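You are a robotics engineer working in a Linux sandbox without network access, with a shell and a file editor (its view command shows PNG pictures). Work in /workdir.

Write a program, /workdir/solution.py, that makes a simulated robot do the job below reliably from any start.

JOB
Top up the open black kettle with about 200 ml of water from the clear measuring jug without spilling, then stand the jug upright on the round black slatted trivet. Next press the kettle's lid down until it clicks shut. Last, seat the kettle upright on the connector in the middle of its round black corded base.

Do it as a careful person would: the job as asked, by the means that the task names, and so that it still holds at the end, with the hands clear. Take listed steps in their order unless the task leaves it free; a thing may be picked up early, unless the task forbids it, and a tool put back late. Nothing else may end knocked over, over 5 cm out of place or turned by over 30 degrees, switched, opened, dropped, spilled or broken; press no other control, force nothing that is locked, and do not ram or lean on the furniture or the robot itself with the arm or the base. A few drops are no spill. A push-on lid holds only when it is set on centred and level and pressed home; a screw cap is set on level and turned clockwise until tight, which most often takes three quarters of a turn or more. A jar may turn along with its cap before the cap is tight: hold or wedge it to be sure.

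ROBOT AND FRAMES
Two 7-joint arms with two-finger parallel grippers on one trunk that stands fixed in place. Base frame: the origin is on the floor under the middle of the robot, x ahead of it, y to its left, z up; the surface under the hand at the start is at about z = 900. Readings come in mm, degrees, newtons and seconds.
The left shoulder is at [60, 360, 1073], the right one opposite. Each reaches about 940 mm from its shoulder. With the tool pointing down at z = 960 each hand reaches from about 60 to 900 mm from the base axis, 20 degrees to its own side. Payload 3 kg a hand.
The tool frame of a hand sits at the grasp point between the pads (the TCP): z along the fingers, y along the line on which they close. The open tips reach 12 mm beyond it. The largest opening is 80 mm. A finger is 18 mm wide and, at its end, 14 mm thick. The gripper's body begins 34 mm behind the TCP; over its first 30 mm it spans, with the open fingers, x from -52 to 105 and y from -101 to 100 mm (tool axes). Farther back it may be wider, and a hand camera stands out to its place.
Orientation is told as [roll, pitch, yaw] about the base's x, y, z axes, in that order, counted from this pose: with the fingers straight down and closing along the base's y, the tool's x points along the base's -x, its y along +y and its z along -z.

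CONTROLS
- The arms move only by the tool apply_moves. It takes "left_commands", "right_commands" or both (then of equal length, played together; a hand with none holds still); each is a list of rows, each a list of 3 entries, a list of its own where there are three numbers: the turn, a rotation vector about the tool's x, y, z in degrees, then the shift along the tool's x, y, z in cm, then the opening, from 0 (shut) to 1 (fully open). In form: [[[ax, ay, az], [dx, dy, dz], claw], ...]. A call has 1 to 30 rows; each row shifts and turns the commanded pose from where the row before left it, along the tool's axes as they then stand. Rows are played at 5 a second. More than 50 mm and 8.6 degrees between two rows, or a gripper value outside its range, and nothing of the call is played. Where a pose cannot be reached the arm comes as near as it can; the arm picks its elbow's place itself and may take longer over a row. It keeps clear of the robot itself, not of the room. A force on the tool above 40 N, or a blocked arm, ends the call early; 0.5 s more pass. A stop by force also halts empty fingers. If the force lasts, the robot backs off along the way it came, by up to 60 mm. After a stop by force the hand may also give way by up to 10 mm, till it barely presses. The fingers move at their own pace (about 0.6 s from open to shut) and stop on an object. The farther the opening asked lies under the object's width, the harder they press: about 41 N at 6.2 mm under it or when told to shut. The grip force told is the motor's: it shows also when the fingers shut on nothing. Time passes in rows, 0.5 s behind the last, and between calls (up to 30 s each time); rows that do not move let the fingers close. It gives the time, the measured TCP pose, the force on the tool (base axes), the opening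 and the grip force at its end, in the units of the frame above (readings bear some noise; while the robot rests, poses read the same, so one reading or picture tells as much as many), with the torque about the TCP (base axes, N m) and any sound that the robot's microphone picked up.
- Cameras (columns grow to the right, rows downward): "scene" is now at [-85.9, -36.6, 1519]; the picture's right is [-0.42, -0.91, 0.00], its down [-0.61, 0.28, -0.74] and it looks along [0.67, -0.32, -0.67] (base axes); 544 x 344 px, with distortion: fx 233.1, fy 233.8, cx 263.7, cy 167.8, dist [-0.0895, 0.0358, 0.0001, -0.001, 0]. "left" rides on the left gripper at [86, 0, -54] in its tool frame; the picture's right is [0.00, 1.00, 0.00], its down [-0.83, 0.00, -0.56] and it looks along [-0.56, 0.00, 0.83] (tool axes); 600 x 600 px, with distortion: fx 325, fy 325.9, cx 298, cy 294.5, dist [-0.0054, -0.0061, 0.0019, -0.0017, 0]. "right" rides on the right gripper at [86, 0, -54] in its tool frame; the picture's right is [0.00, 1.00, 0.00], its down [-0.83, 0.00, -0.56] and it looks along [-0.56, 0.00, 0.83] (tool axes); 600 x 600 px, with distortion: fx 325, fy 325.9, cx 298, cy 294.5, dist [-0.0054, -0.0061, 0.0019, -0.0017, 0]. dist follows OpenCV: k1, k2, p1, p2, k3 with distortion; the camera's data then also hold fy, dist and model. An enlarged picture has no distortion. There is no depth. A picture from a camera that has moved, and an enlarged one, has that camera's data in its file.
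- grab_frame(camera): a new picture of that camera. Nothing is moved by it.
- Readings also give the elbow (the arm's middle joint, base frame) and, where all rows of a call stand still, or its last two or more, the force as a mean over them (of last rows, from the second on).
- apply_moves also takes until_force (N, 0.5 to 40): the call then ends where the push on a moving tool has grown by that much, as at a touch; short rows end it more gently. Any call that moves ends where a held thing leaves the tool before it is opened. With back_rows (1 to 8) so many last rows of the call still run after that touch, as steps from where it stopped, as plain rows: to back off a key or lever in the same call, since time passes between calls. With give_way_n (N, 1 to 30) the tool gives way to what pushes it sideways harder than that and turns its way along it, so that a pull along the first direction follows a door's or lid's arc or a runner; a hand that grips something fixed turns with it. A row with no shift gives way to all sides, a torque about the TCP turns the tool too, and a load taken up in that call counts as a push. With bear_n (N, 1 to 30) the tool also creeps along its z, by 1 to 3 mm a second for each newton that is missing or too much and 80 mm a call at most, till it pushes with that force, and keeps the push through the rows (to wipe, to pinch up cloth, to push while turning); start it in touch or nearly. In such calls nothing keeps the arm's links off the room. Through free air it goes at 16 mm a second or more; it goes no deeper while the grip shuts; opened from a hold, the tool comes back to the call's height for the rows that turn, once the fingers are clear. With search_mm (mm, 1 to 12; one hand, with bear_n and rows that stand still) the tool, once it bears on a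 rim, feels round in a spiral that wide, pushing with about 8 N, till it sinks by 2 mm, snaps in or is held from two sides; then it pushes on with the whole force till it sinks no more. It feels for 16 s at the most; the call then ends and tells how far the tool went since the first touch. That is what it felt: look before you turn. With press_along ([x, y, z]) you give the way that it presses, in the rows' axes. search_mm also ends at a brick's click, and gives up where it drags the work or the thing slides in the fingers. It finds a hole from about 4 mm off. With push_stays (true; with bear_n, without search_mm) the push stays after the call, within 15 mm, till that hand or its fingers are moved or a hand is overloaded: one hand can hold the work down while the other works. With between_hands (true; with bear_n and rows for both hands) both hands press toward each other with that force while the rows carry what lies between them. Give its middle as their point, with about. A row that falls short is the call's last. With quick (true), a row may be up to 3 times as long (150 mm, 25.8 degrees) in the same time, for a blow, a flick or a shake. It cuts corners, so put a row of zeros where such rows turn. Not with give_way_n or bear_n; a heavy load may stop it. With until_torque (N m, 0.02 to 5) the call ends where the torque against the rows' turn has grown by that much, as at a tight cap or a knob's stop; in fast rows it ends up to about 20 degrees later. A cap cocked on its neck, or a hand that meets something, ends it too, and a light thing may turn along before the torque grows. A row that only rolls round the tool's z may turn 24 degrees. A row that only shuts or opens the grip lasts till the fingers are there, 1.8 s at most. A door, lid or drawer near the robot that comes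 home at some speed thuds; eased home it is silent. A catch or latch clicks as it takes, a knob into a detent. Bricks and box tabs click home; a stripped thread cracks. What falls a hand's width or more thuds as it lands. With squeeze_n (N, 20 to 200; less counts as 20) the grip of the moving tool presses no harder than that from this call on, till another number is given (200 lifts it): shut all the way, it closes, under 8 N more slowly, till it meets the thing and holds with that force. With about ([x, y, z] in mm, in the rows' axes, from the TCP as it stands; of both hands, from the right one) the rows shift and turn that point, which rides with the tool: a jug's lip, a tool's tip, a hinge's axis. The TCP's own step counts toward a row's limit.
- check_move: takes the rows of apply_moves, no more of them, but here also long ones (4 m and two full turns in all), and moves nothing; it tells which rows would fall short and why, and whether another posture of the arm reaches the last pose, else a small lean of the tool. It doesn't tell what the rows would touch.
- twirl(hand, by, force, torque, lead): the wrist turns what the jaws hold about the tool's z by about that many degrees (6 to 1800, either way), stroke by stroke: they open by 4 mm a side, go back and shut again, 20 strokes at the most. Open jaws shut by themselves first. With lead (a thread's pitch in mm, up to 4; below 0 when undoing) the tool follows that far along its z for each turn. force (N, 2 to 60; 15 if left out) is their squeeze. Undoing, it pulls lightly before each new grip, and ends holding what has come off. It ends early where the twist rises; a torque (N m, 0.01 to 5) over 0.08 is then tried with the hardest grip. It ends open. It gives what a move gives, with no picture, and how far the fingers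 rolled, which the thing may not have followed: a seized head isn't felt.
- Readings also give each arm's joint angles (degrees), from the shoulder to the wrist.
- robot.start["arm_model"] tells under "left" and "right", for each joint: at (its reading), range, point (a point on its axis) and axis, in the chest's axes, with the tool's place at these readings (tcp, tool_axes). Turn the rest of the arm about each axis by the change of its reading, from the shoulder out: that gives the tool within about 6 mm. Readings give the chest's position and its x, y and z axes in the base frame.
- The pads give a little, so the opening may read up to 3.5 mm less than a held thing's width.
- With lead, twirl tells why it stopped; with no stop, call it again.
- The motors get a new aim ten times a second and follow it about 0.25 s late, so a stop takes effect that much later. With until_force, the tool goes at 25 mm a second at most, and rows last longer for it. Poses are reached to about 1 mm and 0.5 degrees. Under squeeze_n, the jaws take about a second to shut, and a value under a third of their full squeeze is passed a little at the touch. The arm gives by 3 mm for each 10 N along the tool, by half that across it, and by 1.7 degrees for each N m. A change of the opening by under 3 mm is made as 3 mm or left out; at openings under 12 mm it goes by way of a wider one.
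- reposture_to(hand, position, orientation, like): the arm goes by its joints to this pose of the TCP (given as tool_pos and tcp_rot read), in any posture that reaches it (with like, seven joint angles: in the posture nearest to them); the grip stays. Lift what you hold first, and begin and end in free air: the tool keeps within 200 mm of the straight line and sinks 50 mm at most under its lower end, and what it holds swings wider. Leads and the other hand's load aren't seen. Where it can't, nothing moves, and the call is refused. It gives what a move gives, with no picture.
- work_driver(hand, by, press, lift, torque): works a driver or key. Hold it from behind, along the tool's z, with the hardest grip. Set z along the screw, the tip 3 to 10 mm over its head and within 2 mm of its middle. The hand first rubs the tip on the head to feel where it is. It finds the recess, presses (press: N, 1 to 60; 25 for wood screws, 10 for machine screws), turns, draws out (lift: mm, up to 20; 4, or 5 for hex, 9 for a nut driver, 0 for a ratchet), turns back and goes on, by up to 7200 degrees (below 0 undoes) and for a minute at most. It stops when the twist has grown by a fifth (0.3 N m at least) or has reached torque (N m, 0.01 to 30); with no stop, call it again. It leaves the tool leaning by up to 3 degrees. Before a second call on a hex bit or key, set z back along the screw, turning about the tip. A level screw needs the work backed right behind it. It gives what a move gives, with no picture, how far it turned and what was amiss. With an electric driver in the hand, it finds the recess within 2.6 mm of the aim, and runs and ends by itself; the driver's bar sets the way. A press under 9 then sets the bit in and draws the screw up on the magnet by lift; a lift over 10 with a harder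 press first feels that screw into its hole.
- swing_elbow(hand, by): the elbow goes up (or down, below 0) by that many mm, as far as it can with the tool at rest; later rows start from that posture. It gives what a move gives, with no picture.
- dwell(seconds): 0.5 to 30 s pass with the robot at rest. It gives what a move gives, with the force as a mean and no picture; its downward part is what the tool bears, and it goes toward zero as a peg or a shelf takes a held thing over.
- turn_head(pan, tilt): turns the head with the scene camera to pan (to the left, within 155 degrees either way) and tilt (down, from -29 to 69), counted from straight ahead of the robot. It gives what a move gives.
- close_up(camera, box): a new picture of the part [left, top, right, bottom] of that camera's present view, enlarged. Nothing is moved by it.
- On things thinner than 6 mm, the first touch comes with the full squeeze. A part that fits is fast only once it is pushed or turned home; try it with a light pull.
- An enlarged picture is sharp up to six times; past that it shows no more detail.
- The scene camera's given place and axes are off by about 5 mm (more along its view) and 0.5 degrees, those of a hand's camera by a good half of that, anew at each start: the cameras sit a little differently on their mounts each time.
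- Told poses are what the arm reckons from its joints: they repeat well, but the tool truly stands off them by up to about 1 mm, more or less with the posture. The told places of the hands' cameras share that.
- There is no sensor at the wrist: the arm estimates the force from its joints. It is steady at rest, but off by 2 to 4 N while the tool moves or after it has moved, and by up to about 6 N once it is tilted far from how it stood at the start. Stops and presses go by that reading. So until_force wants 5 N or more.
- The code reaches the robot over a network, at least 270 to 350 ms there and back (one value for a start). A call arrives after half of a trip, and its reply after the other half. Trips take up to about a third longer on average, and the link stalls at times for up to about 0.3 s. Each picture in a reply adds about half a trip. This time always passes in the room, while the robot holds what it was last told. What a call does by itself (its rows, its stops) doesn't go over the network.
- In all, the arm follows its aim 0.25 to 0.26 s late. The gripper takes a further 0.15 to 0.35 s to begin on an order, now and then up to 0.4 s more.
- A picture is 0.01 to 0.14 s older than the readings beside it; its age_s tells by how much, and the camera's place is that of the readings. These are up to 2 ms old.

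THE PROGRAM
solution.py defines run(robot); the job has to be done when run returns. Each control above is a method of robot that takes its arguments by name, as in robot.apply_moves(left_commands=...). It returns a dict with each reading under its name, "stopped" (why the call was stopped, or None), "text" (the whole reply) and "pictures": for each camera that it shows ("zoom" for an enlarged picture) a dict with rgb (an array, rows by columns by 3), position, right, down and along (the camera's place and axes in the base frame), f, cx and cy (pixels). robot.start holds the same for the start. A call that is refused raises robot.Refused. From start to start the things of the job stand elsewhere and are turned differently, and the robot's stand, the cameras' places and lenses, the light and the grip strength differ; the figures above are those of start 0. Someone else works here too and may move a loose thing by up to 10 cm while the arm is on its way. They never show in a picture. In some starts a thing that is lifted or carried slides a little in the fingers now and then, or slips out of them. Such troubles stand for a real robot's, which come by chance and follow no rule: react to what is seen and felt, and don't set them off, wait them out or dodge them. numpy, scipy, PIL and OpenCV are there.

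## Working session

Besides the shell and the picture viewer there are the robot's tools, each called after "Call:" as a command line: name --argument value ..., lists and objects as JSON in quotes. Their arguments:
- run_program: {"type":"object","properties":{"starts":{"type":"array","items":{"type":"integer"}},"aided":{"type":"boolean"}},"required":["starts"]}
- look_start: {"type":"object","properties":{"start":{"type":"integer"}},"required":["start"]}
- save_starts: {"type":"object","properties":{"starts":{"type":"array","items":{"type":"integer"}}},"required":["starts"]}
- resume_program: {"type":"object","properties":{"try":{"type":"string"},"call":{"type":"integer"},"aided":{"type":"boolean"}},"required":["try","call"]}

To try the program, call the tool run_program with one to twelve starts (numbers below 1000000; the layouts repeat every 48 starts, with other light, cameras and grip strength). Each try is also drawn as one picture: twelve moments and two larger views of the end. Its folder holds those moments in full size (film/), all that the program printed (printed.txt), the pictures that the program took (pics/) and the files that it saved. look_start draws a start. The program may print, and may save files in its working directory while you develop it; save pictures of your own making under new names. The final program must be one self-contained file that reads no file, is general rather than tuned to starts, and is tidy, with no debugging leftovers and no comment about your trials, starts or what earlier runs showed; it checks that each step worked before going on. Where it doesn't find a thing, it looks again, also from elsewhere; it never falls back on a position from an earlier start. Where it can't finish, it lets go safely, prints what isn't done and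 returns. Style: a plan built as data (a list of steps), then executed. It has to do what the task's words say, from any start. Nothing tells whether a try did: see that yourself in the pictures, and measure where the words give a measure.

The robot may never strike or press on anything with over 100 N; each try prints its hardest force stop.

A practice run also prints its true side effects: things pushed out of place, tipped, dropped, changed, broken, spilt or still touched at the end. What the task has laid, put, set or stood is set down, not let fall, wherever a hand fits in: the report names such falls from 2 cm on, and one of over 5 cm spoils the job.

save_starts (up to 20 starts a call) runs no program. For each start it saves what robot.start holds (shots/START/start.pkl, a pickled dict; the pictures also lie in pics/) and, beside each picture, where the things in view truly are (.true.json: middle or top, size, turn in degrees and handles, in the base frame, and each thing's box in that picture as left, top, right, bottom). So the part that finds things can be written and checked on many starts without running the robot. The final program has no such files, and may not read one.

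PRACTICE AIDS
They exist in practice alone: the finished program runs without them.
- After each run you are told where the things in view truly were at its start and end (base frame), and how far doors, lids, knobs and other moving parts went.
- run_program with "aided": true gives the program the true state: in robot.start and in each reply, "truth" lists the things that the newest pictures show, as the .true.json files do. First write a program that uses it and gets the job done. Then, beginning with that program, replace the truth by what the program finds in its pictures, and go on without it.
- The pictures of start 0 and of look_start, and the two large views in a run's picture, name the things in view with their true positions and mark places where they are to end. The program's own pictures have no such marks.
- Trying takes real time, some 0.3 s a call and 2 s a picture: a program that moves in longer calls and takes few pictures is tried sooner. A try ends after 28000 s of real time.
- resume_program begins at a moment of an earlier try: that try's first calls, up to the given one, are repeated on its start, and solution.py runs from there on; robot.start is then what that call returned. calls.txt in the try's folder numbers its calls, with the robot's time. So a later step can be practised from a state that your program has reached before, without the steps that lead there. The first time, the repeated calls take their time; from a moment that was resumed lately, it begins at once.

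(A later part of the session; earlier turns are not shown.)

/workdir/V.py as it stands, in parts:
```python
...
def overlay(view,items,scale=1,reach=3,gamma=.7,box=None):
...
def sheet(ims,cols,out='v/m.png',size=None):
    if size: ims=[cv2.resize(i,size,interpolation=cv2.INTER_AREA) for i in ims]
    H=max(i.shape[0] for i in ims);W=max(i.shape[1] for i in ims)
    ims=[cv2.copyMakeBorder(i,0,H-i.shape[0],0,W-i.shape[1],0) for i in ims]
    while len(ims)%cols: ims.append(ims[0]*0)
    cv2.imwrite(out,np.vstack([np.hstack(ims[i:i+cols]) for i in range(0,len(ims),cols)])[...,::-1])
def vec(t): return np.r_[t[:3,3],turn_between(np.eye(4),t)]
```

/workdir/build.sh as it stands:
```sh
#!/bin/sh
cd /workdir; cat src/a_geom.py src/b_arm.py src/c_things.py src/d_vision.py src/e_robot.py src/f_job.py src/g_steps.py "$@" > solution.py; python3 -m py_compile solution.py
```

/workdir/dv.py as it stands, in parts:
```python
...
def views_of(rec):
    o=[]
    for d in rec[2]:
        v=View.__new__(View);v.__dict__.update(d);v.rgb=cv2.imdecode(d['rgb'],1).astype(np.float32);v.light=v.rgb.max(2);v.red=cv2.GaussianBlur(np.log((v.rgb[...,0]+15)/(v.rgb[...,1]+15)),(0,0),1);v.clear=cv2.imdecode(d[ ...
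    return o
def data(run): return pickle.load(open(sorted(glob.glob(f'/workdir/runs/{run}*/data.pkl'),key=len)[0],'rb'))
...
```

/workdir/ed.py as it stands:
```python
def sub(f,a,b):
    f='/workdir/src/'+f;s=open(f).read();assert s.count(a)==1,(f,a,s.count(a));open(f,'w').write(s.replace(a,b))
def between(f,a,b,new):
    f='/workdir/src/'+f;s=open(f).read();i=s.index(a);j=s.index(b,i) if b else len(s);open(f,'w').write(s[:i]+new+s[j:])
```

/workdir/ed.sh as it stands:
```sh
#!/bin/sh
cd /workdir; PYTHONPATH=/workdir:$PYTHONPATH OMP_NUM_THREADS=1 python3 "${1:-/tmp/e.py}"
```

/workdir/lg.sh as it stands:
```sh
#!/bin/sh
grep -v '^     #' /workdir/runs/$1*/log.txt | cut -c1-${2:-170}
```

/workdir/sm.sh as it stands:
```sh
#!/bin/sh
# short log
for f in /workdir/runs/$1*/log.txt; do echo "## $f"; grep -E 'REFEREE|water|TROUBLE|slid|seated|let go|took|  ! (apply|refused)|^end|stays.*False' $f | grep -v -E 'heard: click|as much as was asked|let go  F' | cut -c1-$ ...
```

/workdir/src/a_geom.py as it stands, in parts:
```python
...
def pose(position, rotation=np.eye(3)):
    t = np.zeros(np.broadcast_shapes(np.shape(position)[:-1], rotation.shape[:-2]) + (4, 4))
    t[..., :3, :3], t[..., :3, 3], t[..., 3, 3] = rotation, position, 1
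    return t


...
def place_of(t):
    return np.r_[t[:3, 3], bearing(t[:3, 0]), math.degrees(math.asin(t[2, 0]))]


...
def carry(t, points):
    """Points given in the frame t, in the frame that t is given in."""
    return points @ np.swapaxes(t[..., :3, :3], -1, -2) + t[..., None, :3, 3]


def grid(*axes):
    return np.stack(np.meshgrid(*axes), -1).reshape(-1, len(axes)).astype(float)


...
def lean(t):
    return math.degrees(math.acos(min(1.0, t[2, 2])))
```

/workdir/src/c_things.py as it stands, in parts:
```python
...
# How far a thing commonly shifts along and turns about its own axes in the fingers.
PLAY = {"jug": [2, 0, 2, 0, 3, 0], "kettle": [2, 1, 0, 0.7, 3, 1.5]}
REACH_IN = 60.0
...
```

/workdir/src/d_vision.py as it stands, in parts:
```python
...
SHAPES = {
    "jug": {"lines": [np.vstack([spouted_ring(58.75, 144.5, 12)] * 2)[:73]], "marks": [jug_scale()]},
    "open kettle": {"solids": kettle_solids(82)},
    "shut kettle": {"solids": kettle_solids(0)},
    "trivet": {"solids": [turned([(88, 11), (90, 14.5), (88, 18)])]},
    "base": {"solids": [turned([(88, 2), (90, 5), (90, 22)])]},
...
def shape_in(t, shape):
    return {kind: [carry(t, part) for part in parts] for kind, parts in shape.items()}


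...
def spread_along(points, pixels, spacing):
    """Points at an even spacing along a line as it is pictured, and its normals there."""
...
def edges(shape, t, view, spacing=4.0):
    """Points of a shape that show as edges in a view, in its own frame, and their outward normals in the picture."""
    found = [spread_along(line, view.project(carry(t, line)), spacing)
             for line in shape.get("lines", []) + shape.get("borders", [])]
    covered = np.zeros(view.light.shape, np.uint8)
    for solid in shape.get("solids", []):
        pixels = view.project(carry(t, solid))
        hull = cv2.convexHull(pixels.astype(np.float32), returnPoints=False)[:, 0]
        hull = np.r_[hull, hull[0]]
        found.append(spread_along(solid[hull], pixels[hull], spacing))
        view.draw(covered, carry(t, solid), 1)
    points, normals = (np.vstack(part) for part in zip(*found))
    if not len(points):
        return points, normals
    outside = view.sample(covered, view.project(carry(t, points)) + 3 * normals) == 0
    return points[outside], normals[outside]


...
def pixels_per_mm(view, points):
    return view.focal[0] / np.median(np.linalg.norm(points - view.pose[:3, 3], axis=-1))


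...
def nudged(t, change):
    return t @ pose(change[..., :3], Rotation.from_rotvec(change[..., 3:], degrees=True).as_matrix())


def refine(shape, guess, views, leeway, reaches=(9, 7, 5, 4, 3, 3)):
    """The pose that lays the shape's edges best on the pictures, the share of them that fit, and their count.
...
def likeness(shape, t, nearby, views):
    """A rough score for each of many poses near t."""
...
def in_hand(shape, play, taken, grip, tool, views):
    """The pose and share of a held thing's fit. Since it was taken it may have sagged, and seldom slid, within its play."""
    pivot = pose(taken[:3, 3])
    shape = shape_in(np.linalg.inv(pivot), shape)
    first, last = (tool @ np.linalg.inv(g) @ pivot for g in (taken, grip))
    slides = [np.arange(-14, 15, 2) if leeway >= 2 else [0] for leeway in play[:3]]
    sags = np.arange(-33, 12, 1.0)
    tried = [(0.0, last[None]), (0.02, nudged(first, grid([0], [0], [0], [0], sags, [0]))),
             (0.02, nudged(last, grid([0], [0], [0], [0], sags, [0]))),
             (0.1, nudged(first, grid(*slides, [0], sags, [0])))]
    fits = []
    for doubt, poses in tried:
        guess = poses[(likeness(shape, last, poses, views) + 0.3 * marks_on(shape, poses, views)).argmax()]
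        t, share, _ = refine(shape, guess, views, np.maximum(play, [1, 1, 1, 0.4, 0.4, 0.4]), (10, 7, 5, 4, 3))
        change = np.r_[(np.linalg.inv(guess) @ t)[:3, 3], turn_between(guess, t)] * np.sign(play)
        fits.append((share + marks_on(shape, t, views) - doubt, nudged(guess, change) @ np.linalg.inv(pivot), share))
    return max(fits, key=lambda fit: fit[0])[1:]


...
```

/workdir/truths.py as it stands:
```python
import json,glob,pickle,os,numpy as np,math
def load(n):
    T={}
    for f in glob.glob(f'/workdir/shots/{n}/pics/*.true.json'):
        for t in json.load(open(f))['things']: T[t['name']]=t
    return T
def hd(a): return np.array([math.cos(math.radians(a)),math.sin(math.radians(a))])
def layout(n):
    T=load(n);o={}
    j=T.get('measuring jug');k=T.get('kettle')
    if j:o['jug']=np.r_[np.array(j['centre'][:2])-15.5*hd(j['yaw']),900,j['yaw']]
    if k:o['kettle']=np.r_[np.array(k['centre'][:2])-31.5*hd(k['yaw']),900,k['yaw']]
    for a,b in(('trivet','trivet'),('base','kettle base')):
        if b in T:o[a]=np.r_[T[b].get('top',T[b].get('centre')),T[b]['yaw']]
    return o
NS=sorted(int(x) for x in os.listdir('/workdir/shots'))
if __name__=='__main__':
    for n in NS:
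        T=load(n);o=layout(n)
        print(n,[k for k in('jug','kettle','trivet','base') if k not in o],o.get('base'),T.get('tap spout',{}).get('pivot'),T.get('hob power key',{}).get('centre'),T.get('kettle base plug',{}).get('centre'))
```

```bash
cd /workdir; ./sm.sh 029 230; ./lg.sh 029_start60 200 | sed -n '/== pour/,/== stand/p'
```

```text
## /workdir/runs/029_start49/log.txt
  took kettle 23.8 43.8 F [-0.4, 0.0, -7.2]
  let go [459.   47.5 901.3 108.   -0.3] F [0.9, 3.2, -2.2] call 19
  slid ('kettle', 'left', [110.0, 0.0, 173.0], [-0.4, 0.0, -0.9], 'ease 4.6 cost 2.8', [452.0, 74.0, 954.0, -251.0, 0.0]) to [460.   50.  900.  108.8   0. ] is [461.1  50.4 900.  108.4   0. ]
  water 267 0.40 in 170..600
  took jug 22.0 43.9 F [-0.7, -0.2, -5.0]
  water 58 0.40 in 0..297
  let go [ 728.1 -194.5  918.5  138.2   -0.4] F [0.7, -0.1, 5.7] call 70
  took kettle 24.6 42.6 F [-0.5, -1.9, -12.4]
  let go [ 741.3  221.9  916.5 -166.7   -0.4] F [0.3, 3.2, -7.4] call 117
  seated [ 739.3  222.4  919.6 -166.     0.3] lean 0.4 0.73 467 base [739.1 221. ] true [ 738.6  221.6  916.  -166.     0. ] [737. 219. 911.   0.   0.]
end t 337.3
## /workdir/runs/029_start54/log.txt
  water 283 0.36 in 170..600
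  took jug 21.8 40.4 F [-0.5, -1.4, -5.3]
  water 67 0.25 in 0..313
  let go [ 549.8 -143.3  920.2  111.6   -0.6] F [-0.6, -2.8, 6.7] call 53
  took kettle 23.9 41.8 F [-0.3, -2.7, -7.8]
  let go [398.2  50.  902.5 101.4   0. ] F [0.5, 3.7, -0.5] call 96
  slid ('kettle', 'right', [95.0, 0.0, 179.0], [0.0, 0.0, -1.0], 'ease 0.8 cost 0.3', [400.0, 50.0, 960.0, 102.0, 0.0]) to [400.   50.  900.  101.8   0. ] is [397.9  51.7 900.  101.3   0. ]
  took kettle 24.7 41.2 F [-1.0, -3.2, -12.9]
  let go [ 684.8  274.   915.5 -162.7   -0.3] F [0.2, -1.2, -5.5] call 134
  seated [ 686.4  275.1  918.6 -161.7   -0.9] lean 1.0 0.73 484 base [684.3 273.5] true [ 684.   274.7  916.  -162.     0. ] [684. 274. 911.   0.   0.]
end t 339.5
## /workdir/runs/029_start60/log.txt
  took jug 21.8 36.5 F [3.2, 1.7, -3.2]
  let go [ 379.  -280.5  901.9  -18.3   -0.3] F [5.8, 1.4, 1.6] call 16
  slid ('jug', 'right', [82.0, 0.0, 132.0], [0.3, 0.0, -1.0], 'ease 3.6 cost 1.2', [366.0, -274.0, 958.0, -23.0, 0.0]) to [ 380.  -280.   900.   -22.6    0. ] is [ 378.9 -280.5  900.   -18.7    0. ]
  water 275 0.40 in 170..600
  took jug 21.8 36.0 F [2.5, 0.4, -5.7]
  water 97 0.26 in 0..305
  let go [ 590.4 -222.8  919.7  126.7   -0.3] F [3.2, -0.7, 9.0] call 62
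  took kettle 23.9 36.0 F [-2.4, 0.2, -8.7]
  let go [402.4  50.6 900.3 117.    0.2] F [-2.9, 3.8, -3.6] call 105
  slid ('kettle', 'left', [95.0, 0.0, 179.0], [0.0, 0.0, -1.0], 'ease 12.4 cost 0.3', [400.0, 50.0, 960.0, 116.0, 0.0]) to [400.  50. 900. 116.   0.] is [401.5  49.7 900.  117.1   0. ]
  took kettle 24.7 36.2 F [-4.1, 4.8, -13.7]
  let go [ 856.2  292.7  919.3 -158.4   -2.7] F [-1.7, 2.3, -7.9] call 138
  seated [ 859.5  292.9  919.7 -158.9   -0.2] lean 0.3 0.75 501 base [855.6 292.4] true [ 859.4  292.3  916.  -159.     0. ] [857. 291. 911.   0.   0.]
end t 397.3
## /workdir/runs/029_start68/log.txt
  took kettle 23.8 27.7 F [-2.0, -1.3, -10.1]
  let go [400.4  50.9 901.7  87.2  -0.1] F [-4.7, 2.0, 2.4] call 22
  slid ('kettle', 'left', [115.0, 0.0, 168.0], [-0.7, 0.0, -0.7], 'ease 7.5 cost 2.3', [402.0, 92.0, 942.0, 88.0, 0.0]) to [400.   50.  900.   87.5   0. ] is [393.4  49.7 900.   84.3   0. ]
  water 261 0.35 in 170..600
  took jug 21.8 28.1 F [1.5, 0.6, -3.7]
  water 58 0.35 in 0..291
  let go [566.3 -85.3 919.1 -60.9  -0.3] F [-0.3, 1.2, 6.9] call 67
  took kettle 24.9 28.1 F [-0.4, -0.4, -14.7]
  let go [ 779.8  330.6  919.7 -143.1   -3.1] F [-1.1, 0.1, -5.1] call 112
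  seated [ 778.5  331.2  922.2 -140.9   -2.6] lean 2.6 0.73 518 base [779.5 331. ] true [ 775.8  325.4  913.  -142.     3. ] [777. 330. 915.   0.   0.]
end t 306.7
## /workdir/runs/029_start87/log.txt
  took kettle 23.9 32.8 F [-0.1, -2.7, -5.2]
  let go [400.9  51.5 900.6 105.1   0.1] F [4.5, 0.0, -1.3] call 19
  slid ('kettle', 'left', [110.0, 0.0, 173.0], [-0.4, 0.0, -0.9], 'ease 2.7 cost 1.2', [393.0, 74.0, 954.0, -254.0, 0.0]) to [400.   50.  900.  105.7   0. ] is [402.   48.  900.  105.4   0. ]
  water 269 0.40 in 170..600
  took jug 21.8 32.8 F [0.1, 1.4, -3.6]
  water 74 0.41 in 0..299
  let go [ 651.9 -194.6  919.4  135.4   -0.7] F [-0.2, 0.5, 2.8] call 69
  took kettle 27.6 32.8 F [2.1, -0.2, -11.5]
  let go [ 911.5  342.2  915.8 -147.4   -2.4] F [0.3, -1.7, -8.5] call 121
TROUBLE the kettle is not where it was call 125
  took kettle 23.9 33.1 F [-0.6, -1.8, -15.5]
  let go [ 911.7  341.7  919.2 -150.7   -2.4] F [1.0, -1.4, -7.7] call 161
  seated [ 907.8  340.9  920.2 -151.    -0.1] lean 0.3 0.60 418 base [911.2 341.5] true [ 906.8  338.8  916.  -152.     0. ] [911. 341. 911.   0.   0.]
end t 421.6
## /workdir/runs/029_start92/log.txt
  took kettle 23.9 26.1 F [-1.3, 0.5, -4.0]
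  let go [399.1  50.2 901.7  99.7  -0.1] F [-2.6, -1.6, 1.9] call 27
  slid ('kettle', 'left', [115.0, 0.0, 168.0], [-0.7, 0.0, -0.7], 'ease 3.9 cost 1.3', [393.0, 92.0, 942.0, 100.0, 0.0]) to [400.  50. 900. 100.   0.] is [385.5  47.6 900.   95.4   0. ]
  took jug 22.0 26.1 F [1.3, -0.2, -3.8]
  let go [ 379.  -279.8  902.2  -26.7   -0.5] F [3.4, -1.6, 1.5] call 45
  slid ('jug', 'right', [82.0, 0.0, 132.0], [0.3, 0.0, -1.0], 'ease 8.5 cost 0.7', [367.0, -272.0, 958.0, -30.0, 0.0]) to [ 380.  -280.   900.   -30.1    0. ] is [ 379.1 -281.   900.   -27.5    0. ]
  water 279 0.36 in 170..600
  took jug 21.9 26.7 F [0.1, -0.9, -5.0]
  water 82 0.40 in 0..309
  let go [ 566.6 -137.8  918.9  -64.7   -0.4] F [-3.0, 0.5, 5.5] call 91
  took kettle 24.9 26.2 F [-0.6, -1.1, -16.7]
  let go [ 826.7  343.7  917.9 -141.8    2.5] F [-0.9, -2.3, 1.9] call 144
  seated [ 828.5  343.8  922.2 -140.9    1.4] lean 3.4 0.68 439 base [826.7 342. ] true [ 827.5  350.8  916.  -141.     4. ] [829. 345. 916.   0.   0.]
end t 396.1
== pour 200 ml from the jug into the kettle t 3.7 call 4
  search jug [ 322.4 -360.7  157.1] 0.66 198 | [ 349.1 -245.2   45.2] 0.40 91 err [-2.9  0.4  0.1]
  confirmed jug [ 322.4 -360.8  900.   161.5    0. ] true [ 325.3 -361.1  900.   157.     0. ]
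  took jug 21.8 36.5 F [3.2, 1.7, -3.2]
  advanced [ 379.6 -280.8  901.9  -18.5   -0.1] [ 23. -30. -14. 157. -22.  41.  44.] w 21.8
  let go [ 379.  -280.5  901.9  -18.3   -0.3] F [5.8, 1.4, 1.6] call 16
  watch right jug [ 291. -248. 1233.] 5.8s
  search jug [ 378.9 -280.4  -18.3] 0.85 97 | [ 417.7 -389.5   31.3] 0.30 79 err [0.6 0.5 0.7]
  slid ('jug', 'right', [82.0, 0.0, 132.0], [0.3, 0.0, -1.0], 'ease 3.6 cost 1.2', [366.0, -274.0, 958.0, -23.0, 0.0]) to [ 380.  -280.   900.   -22.6    0. ] is [ 378.9 -280.5  900.   -18.7    0. ]
  arranged ['jug', 'kettle'] 153.4s ('jug', 'right', [77.0, 0.0, 129.0], [-0.3, 0.0, -1.0], 'ease 13.6 cost 3.7', [570.0, -192.0, 965.0, 122.0, 0.0])
  search jug [ 378.8 -280.9  -20.2] 0.93 194 | [ 415.8 -167.7   42.7] 0.33 78 err [ 0.5  0.1 -1.2]
  confirmed jug [ 378.8 -280.9  900.   -18.7   -0. ] true [ 378.3 -281.   900.   -19.     0. ]
  water 275 0.40 in 170..600
  took jug 21.8 36.0 F [2.5, 0.4, -5.7]
  in_hand jug [ 383.9 -283.2  935.5  -18.5    1.5] roll -0.2 0.66 moved [ 2.  -0.  -2.2  0.  -1.4 -0. ] true [ 382.3 -282.   930.   -19.     3. ]
  watch left kettle [ 444.  260. 1165.] 8.8s
   still open kettle 0.74 421 by 1.5
  stays kettle True [305.6  98.6 137.3] true [307.   97.5 900.  137.    0. ]
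  advanced [ 207.8  -39.  1102.7 -133.    20.2] [  80.  -38.   -9.  126.   -4.   95. -154.] w 21.8
   still open kettle 0.75 424 by 1.5
  stays kettle True [305.6  98.6 137.3] true [307.   97.5 900.  137.    0. ]
  in_hand jug [ 199.7  -47.7 1103.2 -133.    25.5] roll 0.1 0.89 moved [ 1.  -0.   0.7 -0.  -6.7 -0. ] true [ 222.6  -23.7 1071.  -133.    25. ]
  in_hand jug [ 201.3  -42.9 1103.3 -132.8   43.9] roll 0.1 0.87 moved [ 0.8  0.   0.6 -0.  -6.8  0. ] true [ 238.6   -2.7 1052.  -133.    44. ]
  in_hand jug [ 200.5  -44.4 1106.3 -132.7   49.8] roll -0.2 0.85 moved [ 0.8  0.   0.3 -0.  -6.7  0. ] true [ 242.6    0.3 1051.  -133.    49. ]
  in_hand jug [ 200.3  -46.  1145.8 -133.6   72.2] roll 0.1 0.83 moved [-0.2  0.   0.9  0.  -6.7  0. ] true [ 254.8   11.1 1077.  -134.    72. ]
  in_hand jug [ 200.1  -45.3 1155.  -132.9   75.6] roll -0.0 0.79 moved [ 0.7  0.   1.  -0.  -7.2  0. ] true [ 255.6   14.3 1084.  -133.    75. ]
  advanced [ 378.8 -280.3  939.4  106.8    0.1] [ 41. -34.  -3. 152. -23.  72. -59.] w 21.8
  in_hand jug [ 378.6 -278.1  938.1  106.8    0.5] roll 0.0 0.94 moved [ 1.4 -0.   0.7  0.  -7.6 -0. ] true [ 379.5 -280.8  937.   107.     1. ]
  water 97 0.26 in 0..305
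== stand the jug on the trivet t 183.6 call 53
```

```bash
cd /workdir; ./lg.sh 029_start87 200 | sed -n '/== seat/,$p'
```

```text
== seat the kettle on its base t 269.8 call 93
  watch left base [ 805.  375. 1145.] 17.4s
  search base [911.1 341.5 903.1   1.7] 0.96 140 | [914.7 366.2 899.    0.4] 0.50 135 err [ 0.1  0.5 -0. ]
  arranged ['kettle'] 0.9s ('kettle', 'left', [81.0, 0.0, 179.0], [-0.4, 0.9, 0.0], 'ease 13.9 cost 0.7', [860.0, 373.0, 919.0, 214.0, 0.0])
  watch right kettle [ 461.  -47. 1256.] 9.1s
  search shut kettle [404.2  49.4 105.7] 0.67 408 | [391.5  86.5 -59.4] 0.38 436 err [ 0.5 -0.3 -0.3]
  confirmed kettle [404.6  49.6 900.  105.9   0. ] true [403.7  49.7 900.  106.    0. ]
  took kettle 27.6 32.8 F [2.1, -0.2, -11.5]
  in_hand kettle [387.2  95.3 925.3 105.9  14.8] roll 0.7 0.46 moved [  0.3   1.5   0.1   0.7 -15.2   0.2] true [400.8  58.8 917.  112.    8. ]
  watch right base [ 818.   49. 1129.] 16.0s
   still base 0.96 90 by 3.4
  stays base True [911.2 341.5  -0. ] true [911. 341. 911.   0.   0.]
  advanced [ 910.8  340.7  958.9 -145.7    0.1] [ 20.  26. -24.  99. 139.  56. -61.] w 27.6
   still base 0.93 60 by 3.6
  stays base True [911.2 341.5  -0. ] true [911. 341. 911.   0.   0.]
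  in_hand kettle [ 910.2  336.   958.4 -147.4    0.5] roll 0.5 0.42 moved [  2.    3.4   0.6   0.7 -15.6  -1.5] true [ 918.1  348.2  946.  -140.    10. ]
  in_hand kettle [ 911.   343.8  944.9 -147.3   -2.2] roll -0.5 0.50 moved [  1.7   4.5   0.5   0.7 -15.3  -1.1] true [ 915.1  352.2  927.  -140.    12. ]
  let go [ 911.5  342.2  915.8 -147.4   -2.4] F [0.3, -1.7, -8.5] call 121
  search shut kettle [ 935.7  354.3 -140.2] 0.51 534 | [ 954.4  323.3 -157.1] 0.45 510 err [ 1.6  2.  -0.2]
TROUBLE the kettle is not where it was call 125
   ! posture off [  5.9  -2.6  -6.3  98.4  83.9  92.3 -12.7] [ 8.  -0.4 -7.7  0.4 -0.5 -0.8  0.3]
  search shut kettle [ 948.1  349.9 -139.8] 0.75 116 | [ 883.6  331.1 -158.3] 0.60 117 err [13.9 -2.4  0.2]
== seat the kettle on its base t 349.7 call 135
  arranged ['kettle'] 0.4s ('kettle', 'left', [81.0, 0.0, 179.0], [-0.4, 0.9, 0.0], 'ease 13.9 cost 0.3', [857.0, 367.0, 919.0, -140.0, 0.0])
  watch right kettle [ 812.   34. 1186.] 13.6s
  search shut kettle [ 932.5  358.1 -137. ] 0.55 440 | [930.8 356.5  31.1] 0.55 390 err [-1.6  5.9  3. ]
  confirmed kettle [ 932.5  358.1  919.4 -137.    -0. ] true [ 934.1  352.2  910.  -140.     4. ]
  took kettle 23.9 33.1 F [-0.6, -1.8, -15.5]
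  in_hand kettle [ 940.   359.9  966.8 -139.1   -3.9] roll -0.1 0.78 moved [ 5.1  0.3  0.  -0.2  3.5 -2.3] true [ 935.1  352.2  956.  -140.     4. ]
  watch right base [ 699.   90. 1095.] 7.8s
   still base 0.91 67 by 5.3
  stays base True [911.2 341.5  -0. ] true [911. 341. 911.   0.   0.]
  advanced [ 910.   341.9  959.9 -150.9    0.1] [ 16.  26. -21.  97. 128.  50. -37.] w 23.9
   still base 0.90 60 by 5.1
  stays base True [911.2 341.5  -0. ] true [911. 341. 911.   0.   0.]
  in_hand kettle [ 910.6  339.6  959.6 -151.3    0.3] roll 0.3 0.79 moved [ 5.1  0.6  0.   0.2  3.2 -2.8] true [ 909.6  339.3  958.  -151.     1. ]
  in_hand kettle [ 912.6  340.6  945.2 -150.7   -2.7] roll 0.7 0.82 moved [ 5.8  1.  -0.   0.8  4.1 -1.9] true [ 906.8  337.8  938.  -152.     2. ]
   ! apply_moves stopped in row 14 (left hand): the force on the tool changed by as much as was asked; the commanded pose now lies on the row's line, as far along as the tool got []
  let go [ 911.7  341.7  919.2 -150.7   -2.4] F [1.0, -1.4, -7.7] call 161
  search shut kettle [ 913.4  344.6 -156.5] 0.60 433 | [913.2 344.1  43.6] 0.56 384 err [ 6.6  5.8 -4.5]
  confirmed kettle [ 910.2  342.4  919.4 -151.    -1.8] true [ 906.8  338.8  916.  -152.     0. ]
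  seated [ 907.8  340.9  920.2 -151.    -0.1] lean 0.3 0.60 418 base [911.2 341.5] true [ 906.8  338.8  916.  -152.     0. ] [911. 341. 911.   0.   0.]
== take the hands clear t 403.2 call 165
end t 421.6
```

```bash
cd /workdir; cat th.py dv.py; grep -n -A1 'in_hand kettle' runs/029_start87/log.txt | grep '#'
```

```text
# replay in-hand fits: th.py kind run...
import sys,re;A=sys.argv[1:];sys.argv=['x']
exec(open('/workdir/dv.py').read().split("if __name__")[0])
def nums(s): return np.array(re.findall(r'-?\d+\.?\d*',s),float)
for run in A[1:]:
    D=data(run);L=open(glob.glob(f'/workdir/runs/{run}*/log.txt')[0]).read().split('\n');new=True;print(run)
    for l,m in zip(L,L[1:]):
        if 'took' in l: new=True
        if 'in_hand '+A[0] not in l or 'true [' not in l: continue
        i=int(nums(m)[0]);r=D[i];tr=nums(l.split('true')[1])
        if new: taken=grip=r[4];new=False
        t0=time.time();t,s=in_hand(SHAPES[r[1]],PLAY[A[0]],taken,grip,r[5],views_of(r));grip=np.linalg.inv(t)@r[5]
        c=carry(t,np.array([[15.5,0,72.5] if A[0]=='jug' else [31.5,0,98]]))[0];tc=tr[:2]+(15.5 if A[0]=='jug' else 31.5)*heading(tr[3])[:2]
        P=pose(taken[:3,3]);d=np.linalg.inv(r[5]@np.linalg.inv(taken)@P)@t@P
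        print(' #%d'%i,'lean %.1f (old %.1f) true %.0f'%(lean(t),lean(r[3]),tr[4]),'dxy',c[:2]-tc,'dyaw %.1f'%wrap(place_of(t)[3]-tr[3]),'%.2f'%s,'marks %.2f'%marks_on(SHAPES[r[1]],t,views_of(r)),vec(d),'%.1fs'%(time.time()-t0))
# usage: dv.py run idx... : overlays of kept views
exec(open('/workdir/V.py').read())
def views_of(rec):
    o=[]
    for d in rec[2]:
        v=View.__new__(View);v.__dict__.update(d);v.rgb=cv2.imdecode(d['rgb'],1).astype(np.float32);v.light=v.rgb.max(2);v.red=cv2.GaussianBlur(np.log((v.rgb[...,0]+15)/(v.rgb[...,1]+15)),(0,0),1);v.clear=cv2.imdecode(d['clear'],0);o.append(v)
    return o
def data(run): return pickle.load(open(sorted(glob.glob(f'/workdir/runs/{run}*/data.pkl'),key=len)[0],'rb'))
if __name__=='__main__':
    D=data(sys.argv[1]);ims=[]
    for i in sys.argv[2:]:
        r=D[int(i)]
        ims+=[overlay(v,[(SHAPES[r[1]],r[3])]) for v in views_of(r)]
    sheet(ims,min(len(ims),3 if len(ims)!=4 else 2))
90-     #25 call 108
100-     #28 call 116
102-     #29 call 119
118-     #33 call 150
128-     #36 call 156
130-     #37 call 159
```

```bash
cd /workdir; python3 dv.py 029_start87 25 29; cat V.py | head -40
```

```text
import pickle,time,sys,glob
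for f in('a_geom','b_arm','c_things','d_vision'): exec(open(f'/workdir/src/{f}.py').read())
from truths import layout,NS,load
np.set_printoptions(suppress=True,precision=1,linewidth=200)
def overlay(view,items,scale=1,reach=3,gamma=.7,box=None):
    im=(255*(view.rgb/255).clip(0,1)**gamma).astype(np.uint8);im[view.clear==0]=im[view.clear==0]//2+np.uint8([0,0,60])
    im=cv2.resize(im,None,fx=scale,fy=scale,interpolation=cv2.INTER_CUBIC)
    for shape,t in items:
        p,n,f,c=matches(shape,t,view,reach);u=view.project(carry(t,p))
        for a,b,n_,k in zip(u,f,n,c):
            ok=k>.3 and abs((a-b)@n_)<2
            cv2.circle(im,tuple(((a+.5)*scale-.5).round().astype(int).tolist()),1,(0,255,0) if ok else (255,0,255),-1)
    return im
def sheet(ims,cols,out='v/m.png',size=None):
    if size: ims=[cv2.resize(i,size,interpolation=cv2.INTER_AREA) for i in ims]
    H=max(i.shape[0] for i in ims);W=max(i.shape[1] for i in ims)
    ims=[cv2.copyMakeBorder(i,0,H-i.shape[0],0,W-i.shape[1],0) for i in ims]
    while len(ims)%cols: ims.append(ims[0]*0)
    cv2.imwrite(out,np.vstack([np.hstack(ims[i:i+cols]) for i in range(0,len(ims),cols)])[...,::-1])
def vec(t): return np.r_[t[:3,3],turn_between(np.eye(4),t)]
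```

View /workdir/v/m.png

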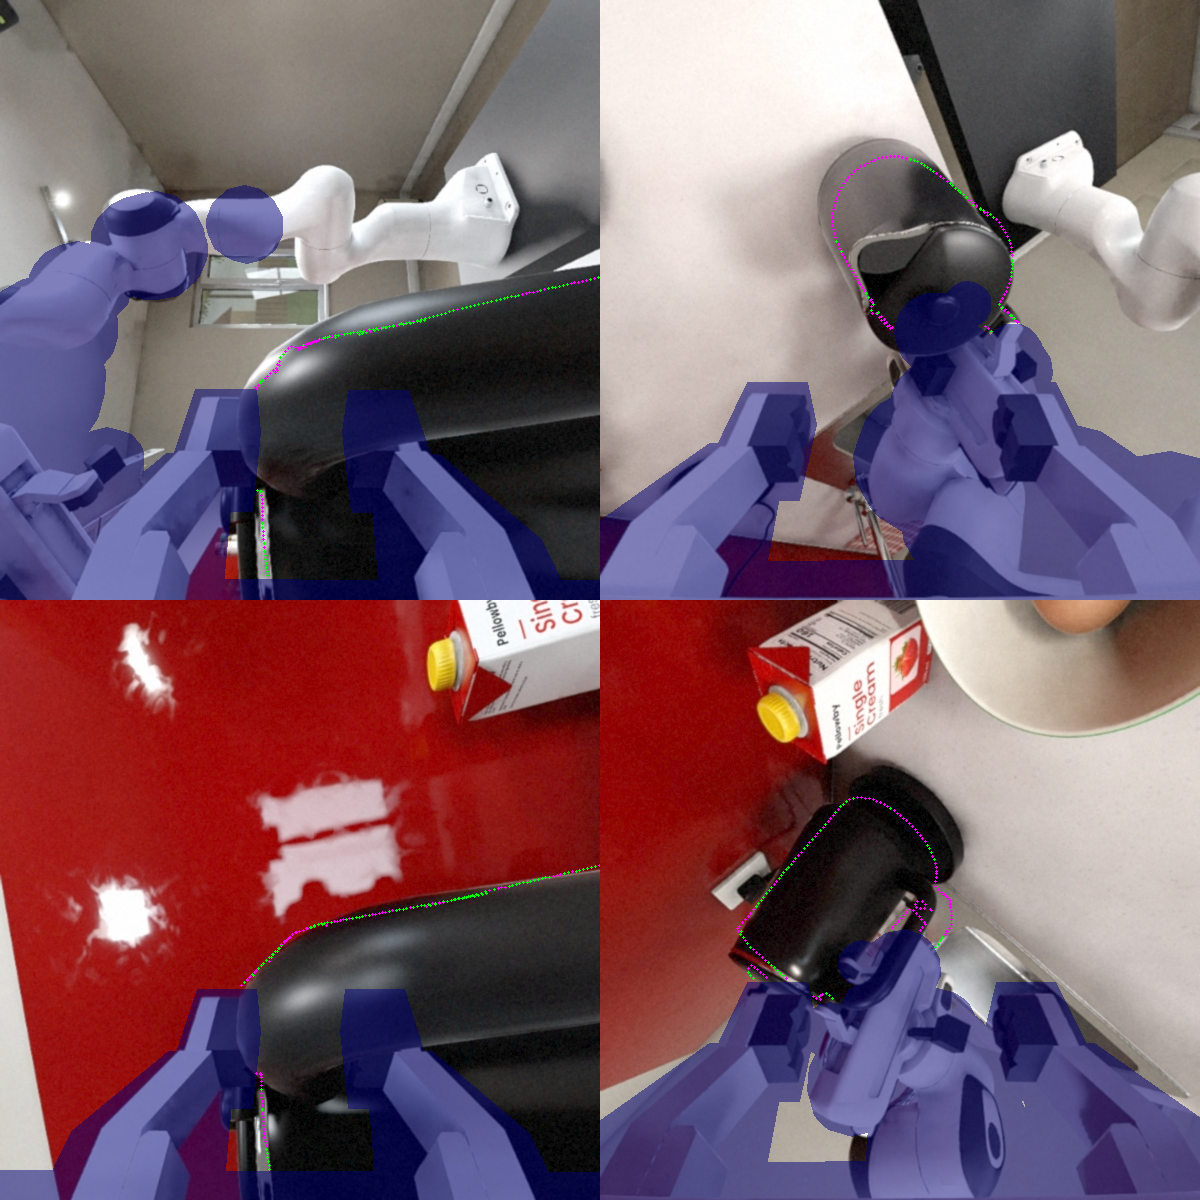

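```bash
cd /workdir; ls runs | tail -32 | tr '\n' ' '; R="029_start87 029_start60 029_start92 028_start34 028_start17"; OMP_NUM_THREADS=1 python3 th.py kettle $R | cut -c1-150
cat > /tmp/e.py <<'EOF'
from ed import *
between('d_vision.py','    slides = [np.arange(-14','    fits = []','''    spans = [np.arange(-14, 15, 2) if leeway >= 1.5 else [0] for leeway in play]
    spans[4] = sags = np.arange(-33, 12, 1.0)
    tried = [(0.0, last[None]), (0.02, nudged(first, grid([0], [0], [0], [0], sags, [0]))),
             (0.02, nudged(last, grid([0], [0], [0], [0], sags, [0]))),
             (0.04, nudged(first, grid([0], [0], [0], [0], sags, spans[5]))), (0.1, nudged(first, grid(*spans)))]
''')
sub('d_vision.py','''        found.append(spread_along(solid[hull], pixels[hull], spacing))
''','''        found.append(spread_along(solid[hull], pixels[hull], spacing * max(1, pixels_per_mm(view, carry(t, solid)) / 1.5)))
''')
EOF
./ed.sh; OMP_NUM_THREADS=1 python3 th.py kettle $R | cut -c1-150
```

```text
014_start0 014_start1 015_start2 016_start5 017_start5 018_start5 019_start5 020_start2 021_start2 021_start8 022_start8 023_start11 023_start7 024_start10 024_start4 024_start9 025_start4 026_start10 027_start1 027_start10 027_start17 027_start4 028_start1 028_start17 028_start26 028_start34 029_start49 029_start54 029_start60 029_start68 029_start87 029_start92 029_start87
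 #25 lean 15.1 (old 14.8) true 8 dxy [-1.8 13.5] dyaw -6.0 0.47 marks 0.00 [  0.3   1.5   0.1   0.5 -15.5   0.3] 0.3s
 #28 lean 6.3 (old 0.7) true 10 dxy [-16.1  -9.7] dyaw -5.5 0.44 marks 0.00 [  0.1   1.8   0.    1.5 -21.3   0.6] 0.4s
 #29 lean 1.6 (old 2.2) true 12 dxy [-12.1  -8.9] dyaw -6.3 0.50 marks 0.00 [  2.3   1.9   0.8   2.4 -17.    0.1] 0.3s
 #33 lean 4.5 (old 3.9) true 4 dxy [1.1 4.5] dyaw 0.8 0.78 marks 0.00 [ 4.4  0.1 -0.2 -0.6  4.1 -2.4] 0.3s
 #36 lean 0.5 (old 0.5) true 1 dxy [1.5 1.6] dyaw -0.6 0.76 marks 0.00 [ 4.5  0.3 -0.2  0.1  3.2 -3. ] 0.3s
 #37 lean 2.5 (old 2.8) true 2 dxy [1.9 1.3] dyaw 1.0 0.81 marks 0.00 [ 5.1  0.6 -0.3  0.8  3.9 -2.2] 0.3s
029_start60
 #27 lean 1.5 (old 1.5) true 2 dxy [-0.8 -0.8] dyaw -0.1 0.83 marks 0.00 [-0.6 -0.4 -0.   0.2  0.8 -0.8] 0.3s
 #30 lean 1.4 (old 1.3) true 1 dxy [-0.5  0.5] dyaw 0.5 0.77 marks 0.00 [ 0.6 -0.7 -0.  -0.4  1.2 -0.2] 0.3s
 #31 lean 3.3 (old 2.8) true 3 dxy [0.  0.6] dyaw 0.5 0.75 marks 0.00 [ 0.8 -0.7 -0.  -0.4  1.6 -0.3] 0.3s
029_start92
 #27 lean 1.9 (old 1.9) true 1 dxy [-0.5 -1.6] dyaw -0.7 0.83 marks 0.00 [-0.1  0.2 -0.  -0.3  1.1 -1. ] 0.3s
 #30 lean 2.2 (old 0.7) true 3 dxy [-0.2 -3.2] dyaw -0.5 0.76 marks 0.00 [ 3.7  0.8  0.1  1.  -0.6  1.2] 0.3s
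 #31 lean 5.4 (old 3.2) true 6 dxy [-0.6 -2.4] dyaw -0.5 0.78 marks 0.00 [ 4.   0.1  0.1  1.9 -0.2  1.2] 0.3s
028_start34
 #27 lean 1.2 (old 1.2) true 1 dxy [-0.5 -0.1] dyaw -1.4 0.95 marks 0.00 [-0.9  0.1  0.   0.6  0.6  0. ] 0.3s
 #30 lean 0.8 (old 0.9) true 1 dxy [-0.3  0.4] dyaw -1.0 0.82 marks 0.00 [ 1.7 -0.3 -0.1  0.2  1.7  0.4] 0.3s
 #31 lean 3.0 (old 3.1) true 2 dxy [-1.1 -0.2] dyaw -0.5 0.80 marks 0.00 [ 1.5 -0.1 -0.1  1.   0.7  0.9] 0.3s
028_start17
 #23 lean 1.6 (old 1.6) true 2 dxy [-0.2 -1.2] dyaw 0.4 0.84 marks 0.00 [-0.5  1.2 -0.   1.  -1.8  1.6] 0.3s
 #26 lean 0.4 (old 0.3) true 3 dxy [-3.5 -4.7] dyaw -3.1 0.69 marks 0.00 [10.7  0.8  0.   1.2 -1.6 -0. ] 0.3s
 #27 lean 4.5 (old 4.6) true 6 dxy [-4.7 -4.8] dyaw -2.7 0.71 marks 0.00 [ 9.7 -0.1 -0.   1.4 -2.4  0.3] 0.3s
029_start87
 #25 lean 14.9 (old 14.8) true 8 dxy [-2.  12.8] dyaw -10.2 0.55 marks 0.00 [ -0.1   0.1  -0.   -0.2 -15.4  -4. ] 1.1s
 #28 lean 13.0 (old 0.7) true 10 dxy [1.1 5.5] dyaw -4.1 0.50 marks 0.00 [ 3.4  1.   0.2  0.9 -2.1  1.8] 0.9s
 #29 lean 14.7 (old 2.2) true 12 dxy [-1.1  1.8] dyaw -2.2 0.72 marks 0.00 [ 5.6  3.4  0.3  1.8 -2.8  4.1] 0.8s
 #33 lean 3.6 (old 3.9) true 4 dxy [1.4 4.6] dyaw 0.9 0.70 marks 0.00 [ 2.7 -0.5  0.   0.   3.1 -2.3] 0.9s
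 #36 lean 0.6 (old 0.5) true 1 dxy [1.6 1.8] dyaw -1.0 0.79 marks 0.00 [ 4.2 -0.4 -0.1  0.2  3.1 -3.5] 0.8s
 #37 lean 2.0 (old 2.8) true 2 dxy [2.2 2.1] dyaw -0.3 0.80 marks 0.00 [ 3.8 -0.6 -0.1  0.5  3.4 -3.5] 1.0s
029_start60
 #27 lean 1.5 (old 1.5) true 2 dxy [-0.8 -0.7] dyaw -0.0 0.84 marks 0.00 [-0.4 -0.5 -0.   0.3  0.8 -0.8] 0.8s
 #30 lean 1.4 (old 1.3) true 1 dxy [-0.5  0.6] dyaw 0.5 0.78 marks 0.00 [ 0.7 -0.7 -0.  -0.4  1.3 -0.2] 0.8s
 #31 lean 3.3 (old 2.8) true 3 dxy [0.  0.6] dyaw 0.5 0.74 marks 0.00 [ 0.8 -0.6 -0.  -0.5  1.6 -0.3] 0.9s
029_start92
 #27 lean 1.9 (old 1.9) true 1 dxy [-0.5 -1.6] dyaw -0.6 0.86 marks 0.00 [-0.   0.1  0.  -0.2  1.2 -0.9] 0.8s
 #30 lean 0.4 (old 0.7) true 3 dxy [ 0.9 -0.4] dyaw -0.1 0.67 marks 0.00 [ 3.6  1.3 -0.1 -0.3  1.1  1.5] 1.0s
 #31 lean 3.1 (old 3.2) true 6 dxy [0.1 0.7] dyaw 0.2 0.71 marks 0.00 [ 3.9  1.  -0.1  0.2  1.3  1.8] 0.8s
028_start34
 #27 lean 1.3 (old 1.2) true 1 dxy [-0.5 -0. ] dyaw -1.3 0.94 marks 0.00 [-0.6  0.1  0.   0.6  0.7  0.1] 0.8s
 #30 lean 0.8 (old 0.9) true 1 dxy [-0.4  0.4] dyaw -1.0 0.82 marks 0.00 [ 1.7 -0.3 -0.1  0.2  1.6  0.4] 0.9s
 #31 lean 3.0 (old 3.1) true 2 dxy [-1.1 -0.2] dyaw -0.5 0.78 marks 0.00 [ 1.4 -0.1 -0.1  1.   0.6  0.9] 0.8s
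028_start17
 #23 lean 1.8 (old 1.6) true 2 dxy [-0.1 -1.3] dyaw 0.4 0.89 marks 0.00 [-0.9  1.1 -0.   1.1 -2.   1.7] 1.0s
 #26 lean 2.3 (old 0.3) true 3 dxy [ 1.  -1.2] dyaw -1.3 0.56 marks 0.00 [ 1.6  1.1  0.1  2.2 -4.   1.8] 0.7s
 #27 lean 5.4 (old 4.6) true 6 dxy [-0.3 -2.1] dyaw -1.0 0.69 marks 0.00 [ 3.5  1.1  0.2  2.2 -3.2  2.1] 0.7s
```

```bash
cd /workdir; cat > /tmp/t4.py <<'EOF'
import sys;sys.argv=['x']
exec(open('/workdir/dv.py').read().split("if __name__")[0])
D=data('029_start87');taken=D[25][4];P=pose(taken[:3,3]);ims=[]
for i in (25,28,29):
    r=D[i];V=views_of(r);sh=shape_in(np.linalg.inv(P),SHAPES[r[1]]);first=r[5]@np.linalg.inv(taken)@P
    fits=[]
    for c in grid([0,8],[0],[0],[-8,0,8],[-10,-4,4],[-7,0,7]):
        t,s,n=refine(sh,nudged(first,c),V,[4,3,2,4,4,4],(10,7,5,4,3));fits.append((s,n,t))
    fits.sort(key=lambda f:-f[0])
    for s,n,t in fits[:3]:
        k=t@np.linalg.inv(P);print(i,'%.2f'%s,n,vec(np.linalg.inv(first)@t),'yaw %.1f lean %.1f'%(place_of(k)[3],lean(k)),[ '%.2f'%likeness(sh,first,t[None],[v])[0] for v in V])
    if i==25: ims+=[overlay(v,[(sh,fits[0][2])]) for v in V]
sheet(ims,2)
EOF
./ed.sh /tmp/t4.py
```

```text
25 0.85 207 [-0.2 -0.3  1.1  5.5 -6.4  6.3] yaw 111.8 lean 8.1 ['0.12', '0.32']
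25 0.83 206 [-0.5  1.9  1.2  5.5 -6.6  7.8] yaw 113.3 lean 8.2 ['0.13', '0.32']
25 0.80 210 [-1.7 -0.3  2.1  5.3 -6.8  6. ] yaw 111.5 lean 8.3 ['0.13', '0.32']
28 0.83 210 [ 3.2  3.5  1.3  3.  -4.3  4.6] yaw -141.3 lean 11.3 ['0.05', '0.33']
28 0.79 207 [ 2.4  3.1  1.7  3.3 -4.7  5. ] yaw -140.9 lean 11.1 ['0.05', '0.33']
28 0.77 211 [ 3.9  3.3  1.9  2.8 -3.8  4.6] yaw -141.3 lean 11.8 ['0.07', '0.32']
29 0.78 210 [ 3.5  2.9  0.3  3.6 -4.5  5. ] yaw -141.3 lean 13.4 ['0.06', '0.31']
29 0.77 210 [ 4.2  3.1  0.7  3.1 -3.8  5. ] yaw -141.3 lean 13.9 ['0.06', '0.31']
29 0.76 207 [ 2.8  2.6  0.5  3.8 -4.8  5.5] yaw -140.9 lean 13.2 ['0.07', '0.31']
```

```bash
cd /workdir; RJ="029_start87 029_start60 029_start92 029_start49 029_start54 029_start68 028_start34 028_start17 028_start26"; OMP_NUM_THREADS=1 python3 th.py jug $RJ > /tmp/j0.out &
cat > /tmp/e.py <<'EOF'
from ed import *
import time;time.sleep(5)
between('d_vision.py','    spans = [np.arange(-14','    fits = []','''    spans = [np.arange(-14, 15, 2) if leeway >= 2 else np.arange(-10, 11, 4) if leeway > 1 else [0] for leeway in play]
    sags = np.arange(-33, 12, 1.0)
    tried = [(0.0, last[None])] + [(0.02, nudged(t, grid([0], [0], [0], [0], sags, [0]))) for t in (first, last)]
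    tried += [(0.1, nudged(first, grid(*spans[:4], some, spans[5]))) for some in np.array_split(sags, 5)]
''')
sub('c_things.py','"kettle": [2, 1, 0, 0.7, 3, 1.5]}','"kettle": [1.8, 1, 0, 1.5, 3, 1.5]}')
EOF
./ed.sh; R="029_start87 029_start60 029_start92 029_start49 029_start54 029_start68 028_start34 028_start17"; OMP_NUM_THREADS=1 python3 th.py kettle $R | cut -c1-150; wait; OMP_NUM_THREADS=1 python3 th.py jug $RJ > /tmp/j1.out; diff <(sed 's/ [0-9.]*s$//' /tmp/j0.out) <(sed 's/ [0-9.]*s$//' /tmp/j1.out); tail -3 /tmp/j1.out
```

```text
029_start87
 #25 lean 8.0 (old 14.8) true 8 dxy [ 1.4 -0.4] dyaw -0.3 0.82 marks 0.00 [ 0.8 -0.5 -0.2  5.6 -6.1  6.2] 0.9s
 #28 lean 11.1 (old 0.7) true 10 dxy [0.3 0.9] dyaw -0.8 0.75 marks 0.00 [ 2.2  0.5  0.1  5.4 -5.7  5.2] 0.9s
 #29 lean 13.3 (old 2.2) true 12 dxy [-0.2  0.6] dyaw -1.1 0.74 marks 0.00 [ 3.3  2.5  0.4  4.  -4.7  5.3] 0.9s
 #33 lean 3.3 (old 3.9) true 4 dxy [1.5 4.8] dyaw 1.1 0.70 marks 0.00 [ 2.1 -0.7  0.   0.2  2.8 -2.1] 0.9s
 #36 lean 0.6 (old 0.5) true 1 dxy [1.8 1.9] dyaw -1.1 0.79 marks 0.00 [ 3.9 -0.4 -0.1  0.2  3.1 -3.6] 0.9s
 #37 lean 2.1 (old 2.8) true 2 dxy [2.2 2.1] dyaw -0.3 0.81 marks 0.00 [ 3.8 -0.7 -0.1  0.5  3.5 -3.5] 0.8s
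029_start60
 #27 lean 1.7 (old 1.5) true 2 dxy [-0.6 -1. ] dyaw -0.1 0.85 marks 0.00 [-0.5 -0.7  0.   0.4  1.  -0.9] 0.9s
 #30 lean 1.5 (old 1.3) true 1 dxy [-0.4  0.6] dyaw 0.4 0.79 marks 0.00 [ 0.5 -0.8  0.  -0.4  1.3 -0.3] 0.9s
 #31 lean 3.3 (old 2.8) true 3 dxy [0.  0.6] dyaw 0.4 0.74 marks 0.00 [ 0.8 -0.8  0.  -0.4  1.5 -0.4] 1.0s
029_start92
 #27 lean 1.9 (old 1.9) true 1 dxy [-0.5 -1.6] dyaw -0.7 0.87 marks 0.00 [-0.1  0.2 -0.  -0.3  1.1 -0.9] 0.9s
 #30 lean 0.3 (old 0.7) true 3 dxy [ 1.  -0.4] dyaw -0.1 0.66 marks 0.00 [ 3.3  1.4 -0.1 -0.3  1.   1.5] 0.9s
 #31 lean 3.1 (old 3.2) true 6 dxy [0.2 0.6] dyaw 0.2 0.70 marks 0.00 [ 3.8  1.1 -0.1  0.3  1.3  1.8] 0.9s
029_start49
 #25 lean 2.5 (old 2.4) true 2 dxy [-0.5  1.7] dyaw 0.8 0.92 marks 0.00 [1.3 0.2 0.  0.5 1.6 0.6] 0.9s
 #28 lean 0.4 (old 0.5) true 0 dxy [ 1.3 -0.2] dyaw -0.7 0.72 marks 0.00 [-1.3 -0.1  0.1 -0.3  1.3  0.1] 0.9s
 #29 lean 0.2 (old 0.1) true 0 dxy [1.5 0.6] dyaw -0.7 0.70 marks 0.00 [-2.4 -0.1  0.1  0.2  1.6  0. ] 0.9s
029_start54
 #25 lean 1.9 (old 1.8) true 2 dxy [-0.5 -0.3] dyaw -0.1 0.89 marks 0.00 [ 0.6  0.3 -0.   0.9  0.6  0.4] 0.9s
 #28 lean 0.8 (old 1.3) true 1 dxy [ 0.8 -0.6] dyaw -0.7 0.76 marks 0.00 [1.3 1.3 0.  0.5 1.1 0.3] 0.9s
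 #29 lean 0.2 (old 0.3) true 1 dxy [0.8 0.4] dyaw -0.6 0.76 marks 0.00 [1.2 0.7 0.  1.  1.6 0.8] 0.9s
029_start68
 #25 lean 1.5 (old 1.5) true 1 dxy [ 0.4 -0. ] dyaw -0.5 0.91 marks 0.00 [ 2.3  0.8 -0.   0.2  1.  -0.3] 0.9s
 #28 lean 0.4 (old 0.3) true 1 dxy [1.1 1.1] dyaw -0.1 0.77 marks 0.00 [ 1.6  1.3  0.   0.2  0.8 -0. ] 0.9s
 #29 lean 2.5 (old 2.6) true 2 dxy [0.7 1.5] dyaw -0.2 0.79 marks 0.00 [ 1.2  1.8  0.   0.4  0.4 -0.2] 1.0s
028_start34
 #27 lean 1.4 (old 1.2) true 1 dxy [-0.5  0.1] dyaw -1.3 0.95 marks 0.00 [-0.5 -0.   0.   0.7  0.8  0.1] 0.8s
 #30 lean 0.8 (old 0.9) true 1 dxy [-0.4  0.4] dyaw -0.9 0.82 marks 0.00 [ 1.7 -0.3 -0.1  0.2  1.6  0.5] 0.9s
 #31 lean 3.0 (old 3.1) true 2 dxy [-1.1 -0.2] dyaw -0.5 0.79 marks 0.00 [ 1.5 -0.1 -0.1  1.   0.7  0.9] 0.9s
028_start17
 #23 lean 1.9 (old 1.6) true 2 dxy [-0.  -1.3] dyaw 0.5 0.88 marks 0.00 [-0.9  1.1 -0.   1.1 -2.   1.7] 0.9s
 #26 lean 2.6 (old 0.3) true 3 dxy [ 1.3 -0.9] dyaw -0.9 0.60 marks 0.00 [ 1.   0.7  0.1  2.7 -4.1  2.3] 0.8s
 #27 lean 5.8 (old 4.6) true 6 dxy [-0.1 -1.5] dyaw -0.4 0.69 marks 0.00 [ 2.2  0.8  0.1  2.5 -3.7  2.8] 0.8s
 #14 lean 2.9 (old 2.9) true 3 dxy [0.4 1.6] dyaw -0.2 0.78 marks 0.70 [  0.9   0.   -0.2  -0.  -19.4   0. ] 0.5s
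 #17 lean 1.2 (old 1.1) true 0 dxy [1.  0.6] dyaw 0.1 0.85 marks 0.79 [  1.4   0.   -2.2  -0.  -18.1   0. ] 0.5s
 #18 lean 0.3 (old 0.3) true 1 dxy [1.  0.8] dyaw 0.0 0.82 marks 0.72 [  1.4  -0.   -2.2  -0.  -18.3  -0. ] 0.5s
```

```bash
cd /workdir; cat > /tmp/t5.py <<'EOF'
import glob,re,numpy as np
from truths import layout
def nums(s): return np.array(re.findall(r'-?\d+\.?\d*',s),float)
for f in sorted(glob.glob('runs/*/log.txt')):
    n=int(f.split('start')[1].split('/')[0]);L=layout(n%48);o={}
    for l in open(f):
        m=re.match(r'  (search|confirmed|stays) (?:open |shut )?(jug|kettle|trivet|base)',l)
        if 'took' in l: L.pop(l.split()[1],0)
        if m and m[2] in L and m[1]!='search' and 'true [' in l:
            d=np.linalg.norm(nums(l.split('true')[1])[:2]-L[m[2]][:2])
            if d>6: o[m[2]]=round(d)
    if o: print(f,o)
EOF
./ed.sh /tmp/t5.py
```

```text
runs/024_start10/log.txt {'base': 35}
runs/027_start17/log.txt {'base': 13}
runs/028_start26/log.txt {'base': 7}
```

```bash
cd /workdir; ./build.sh src/z_debug.py
```

```text
(no output)
```

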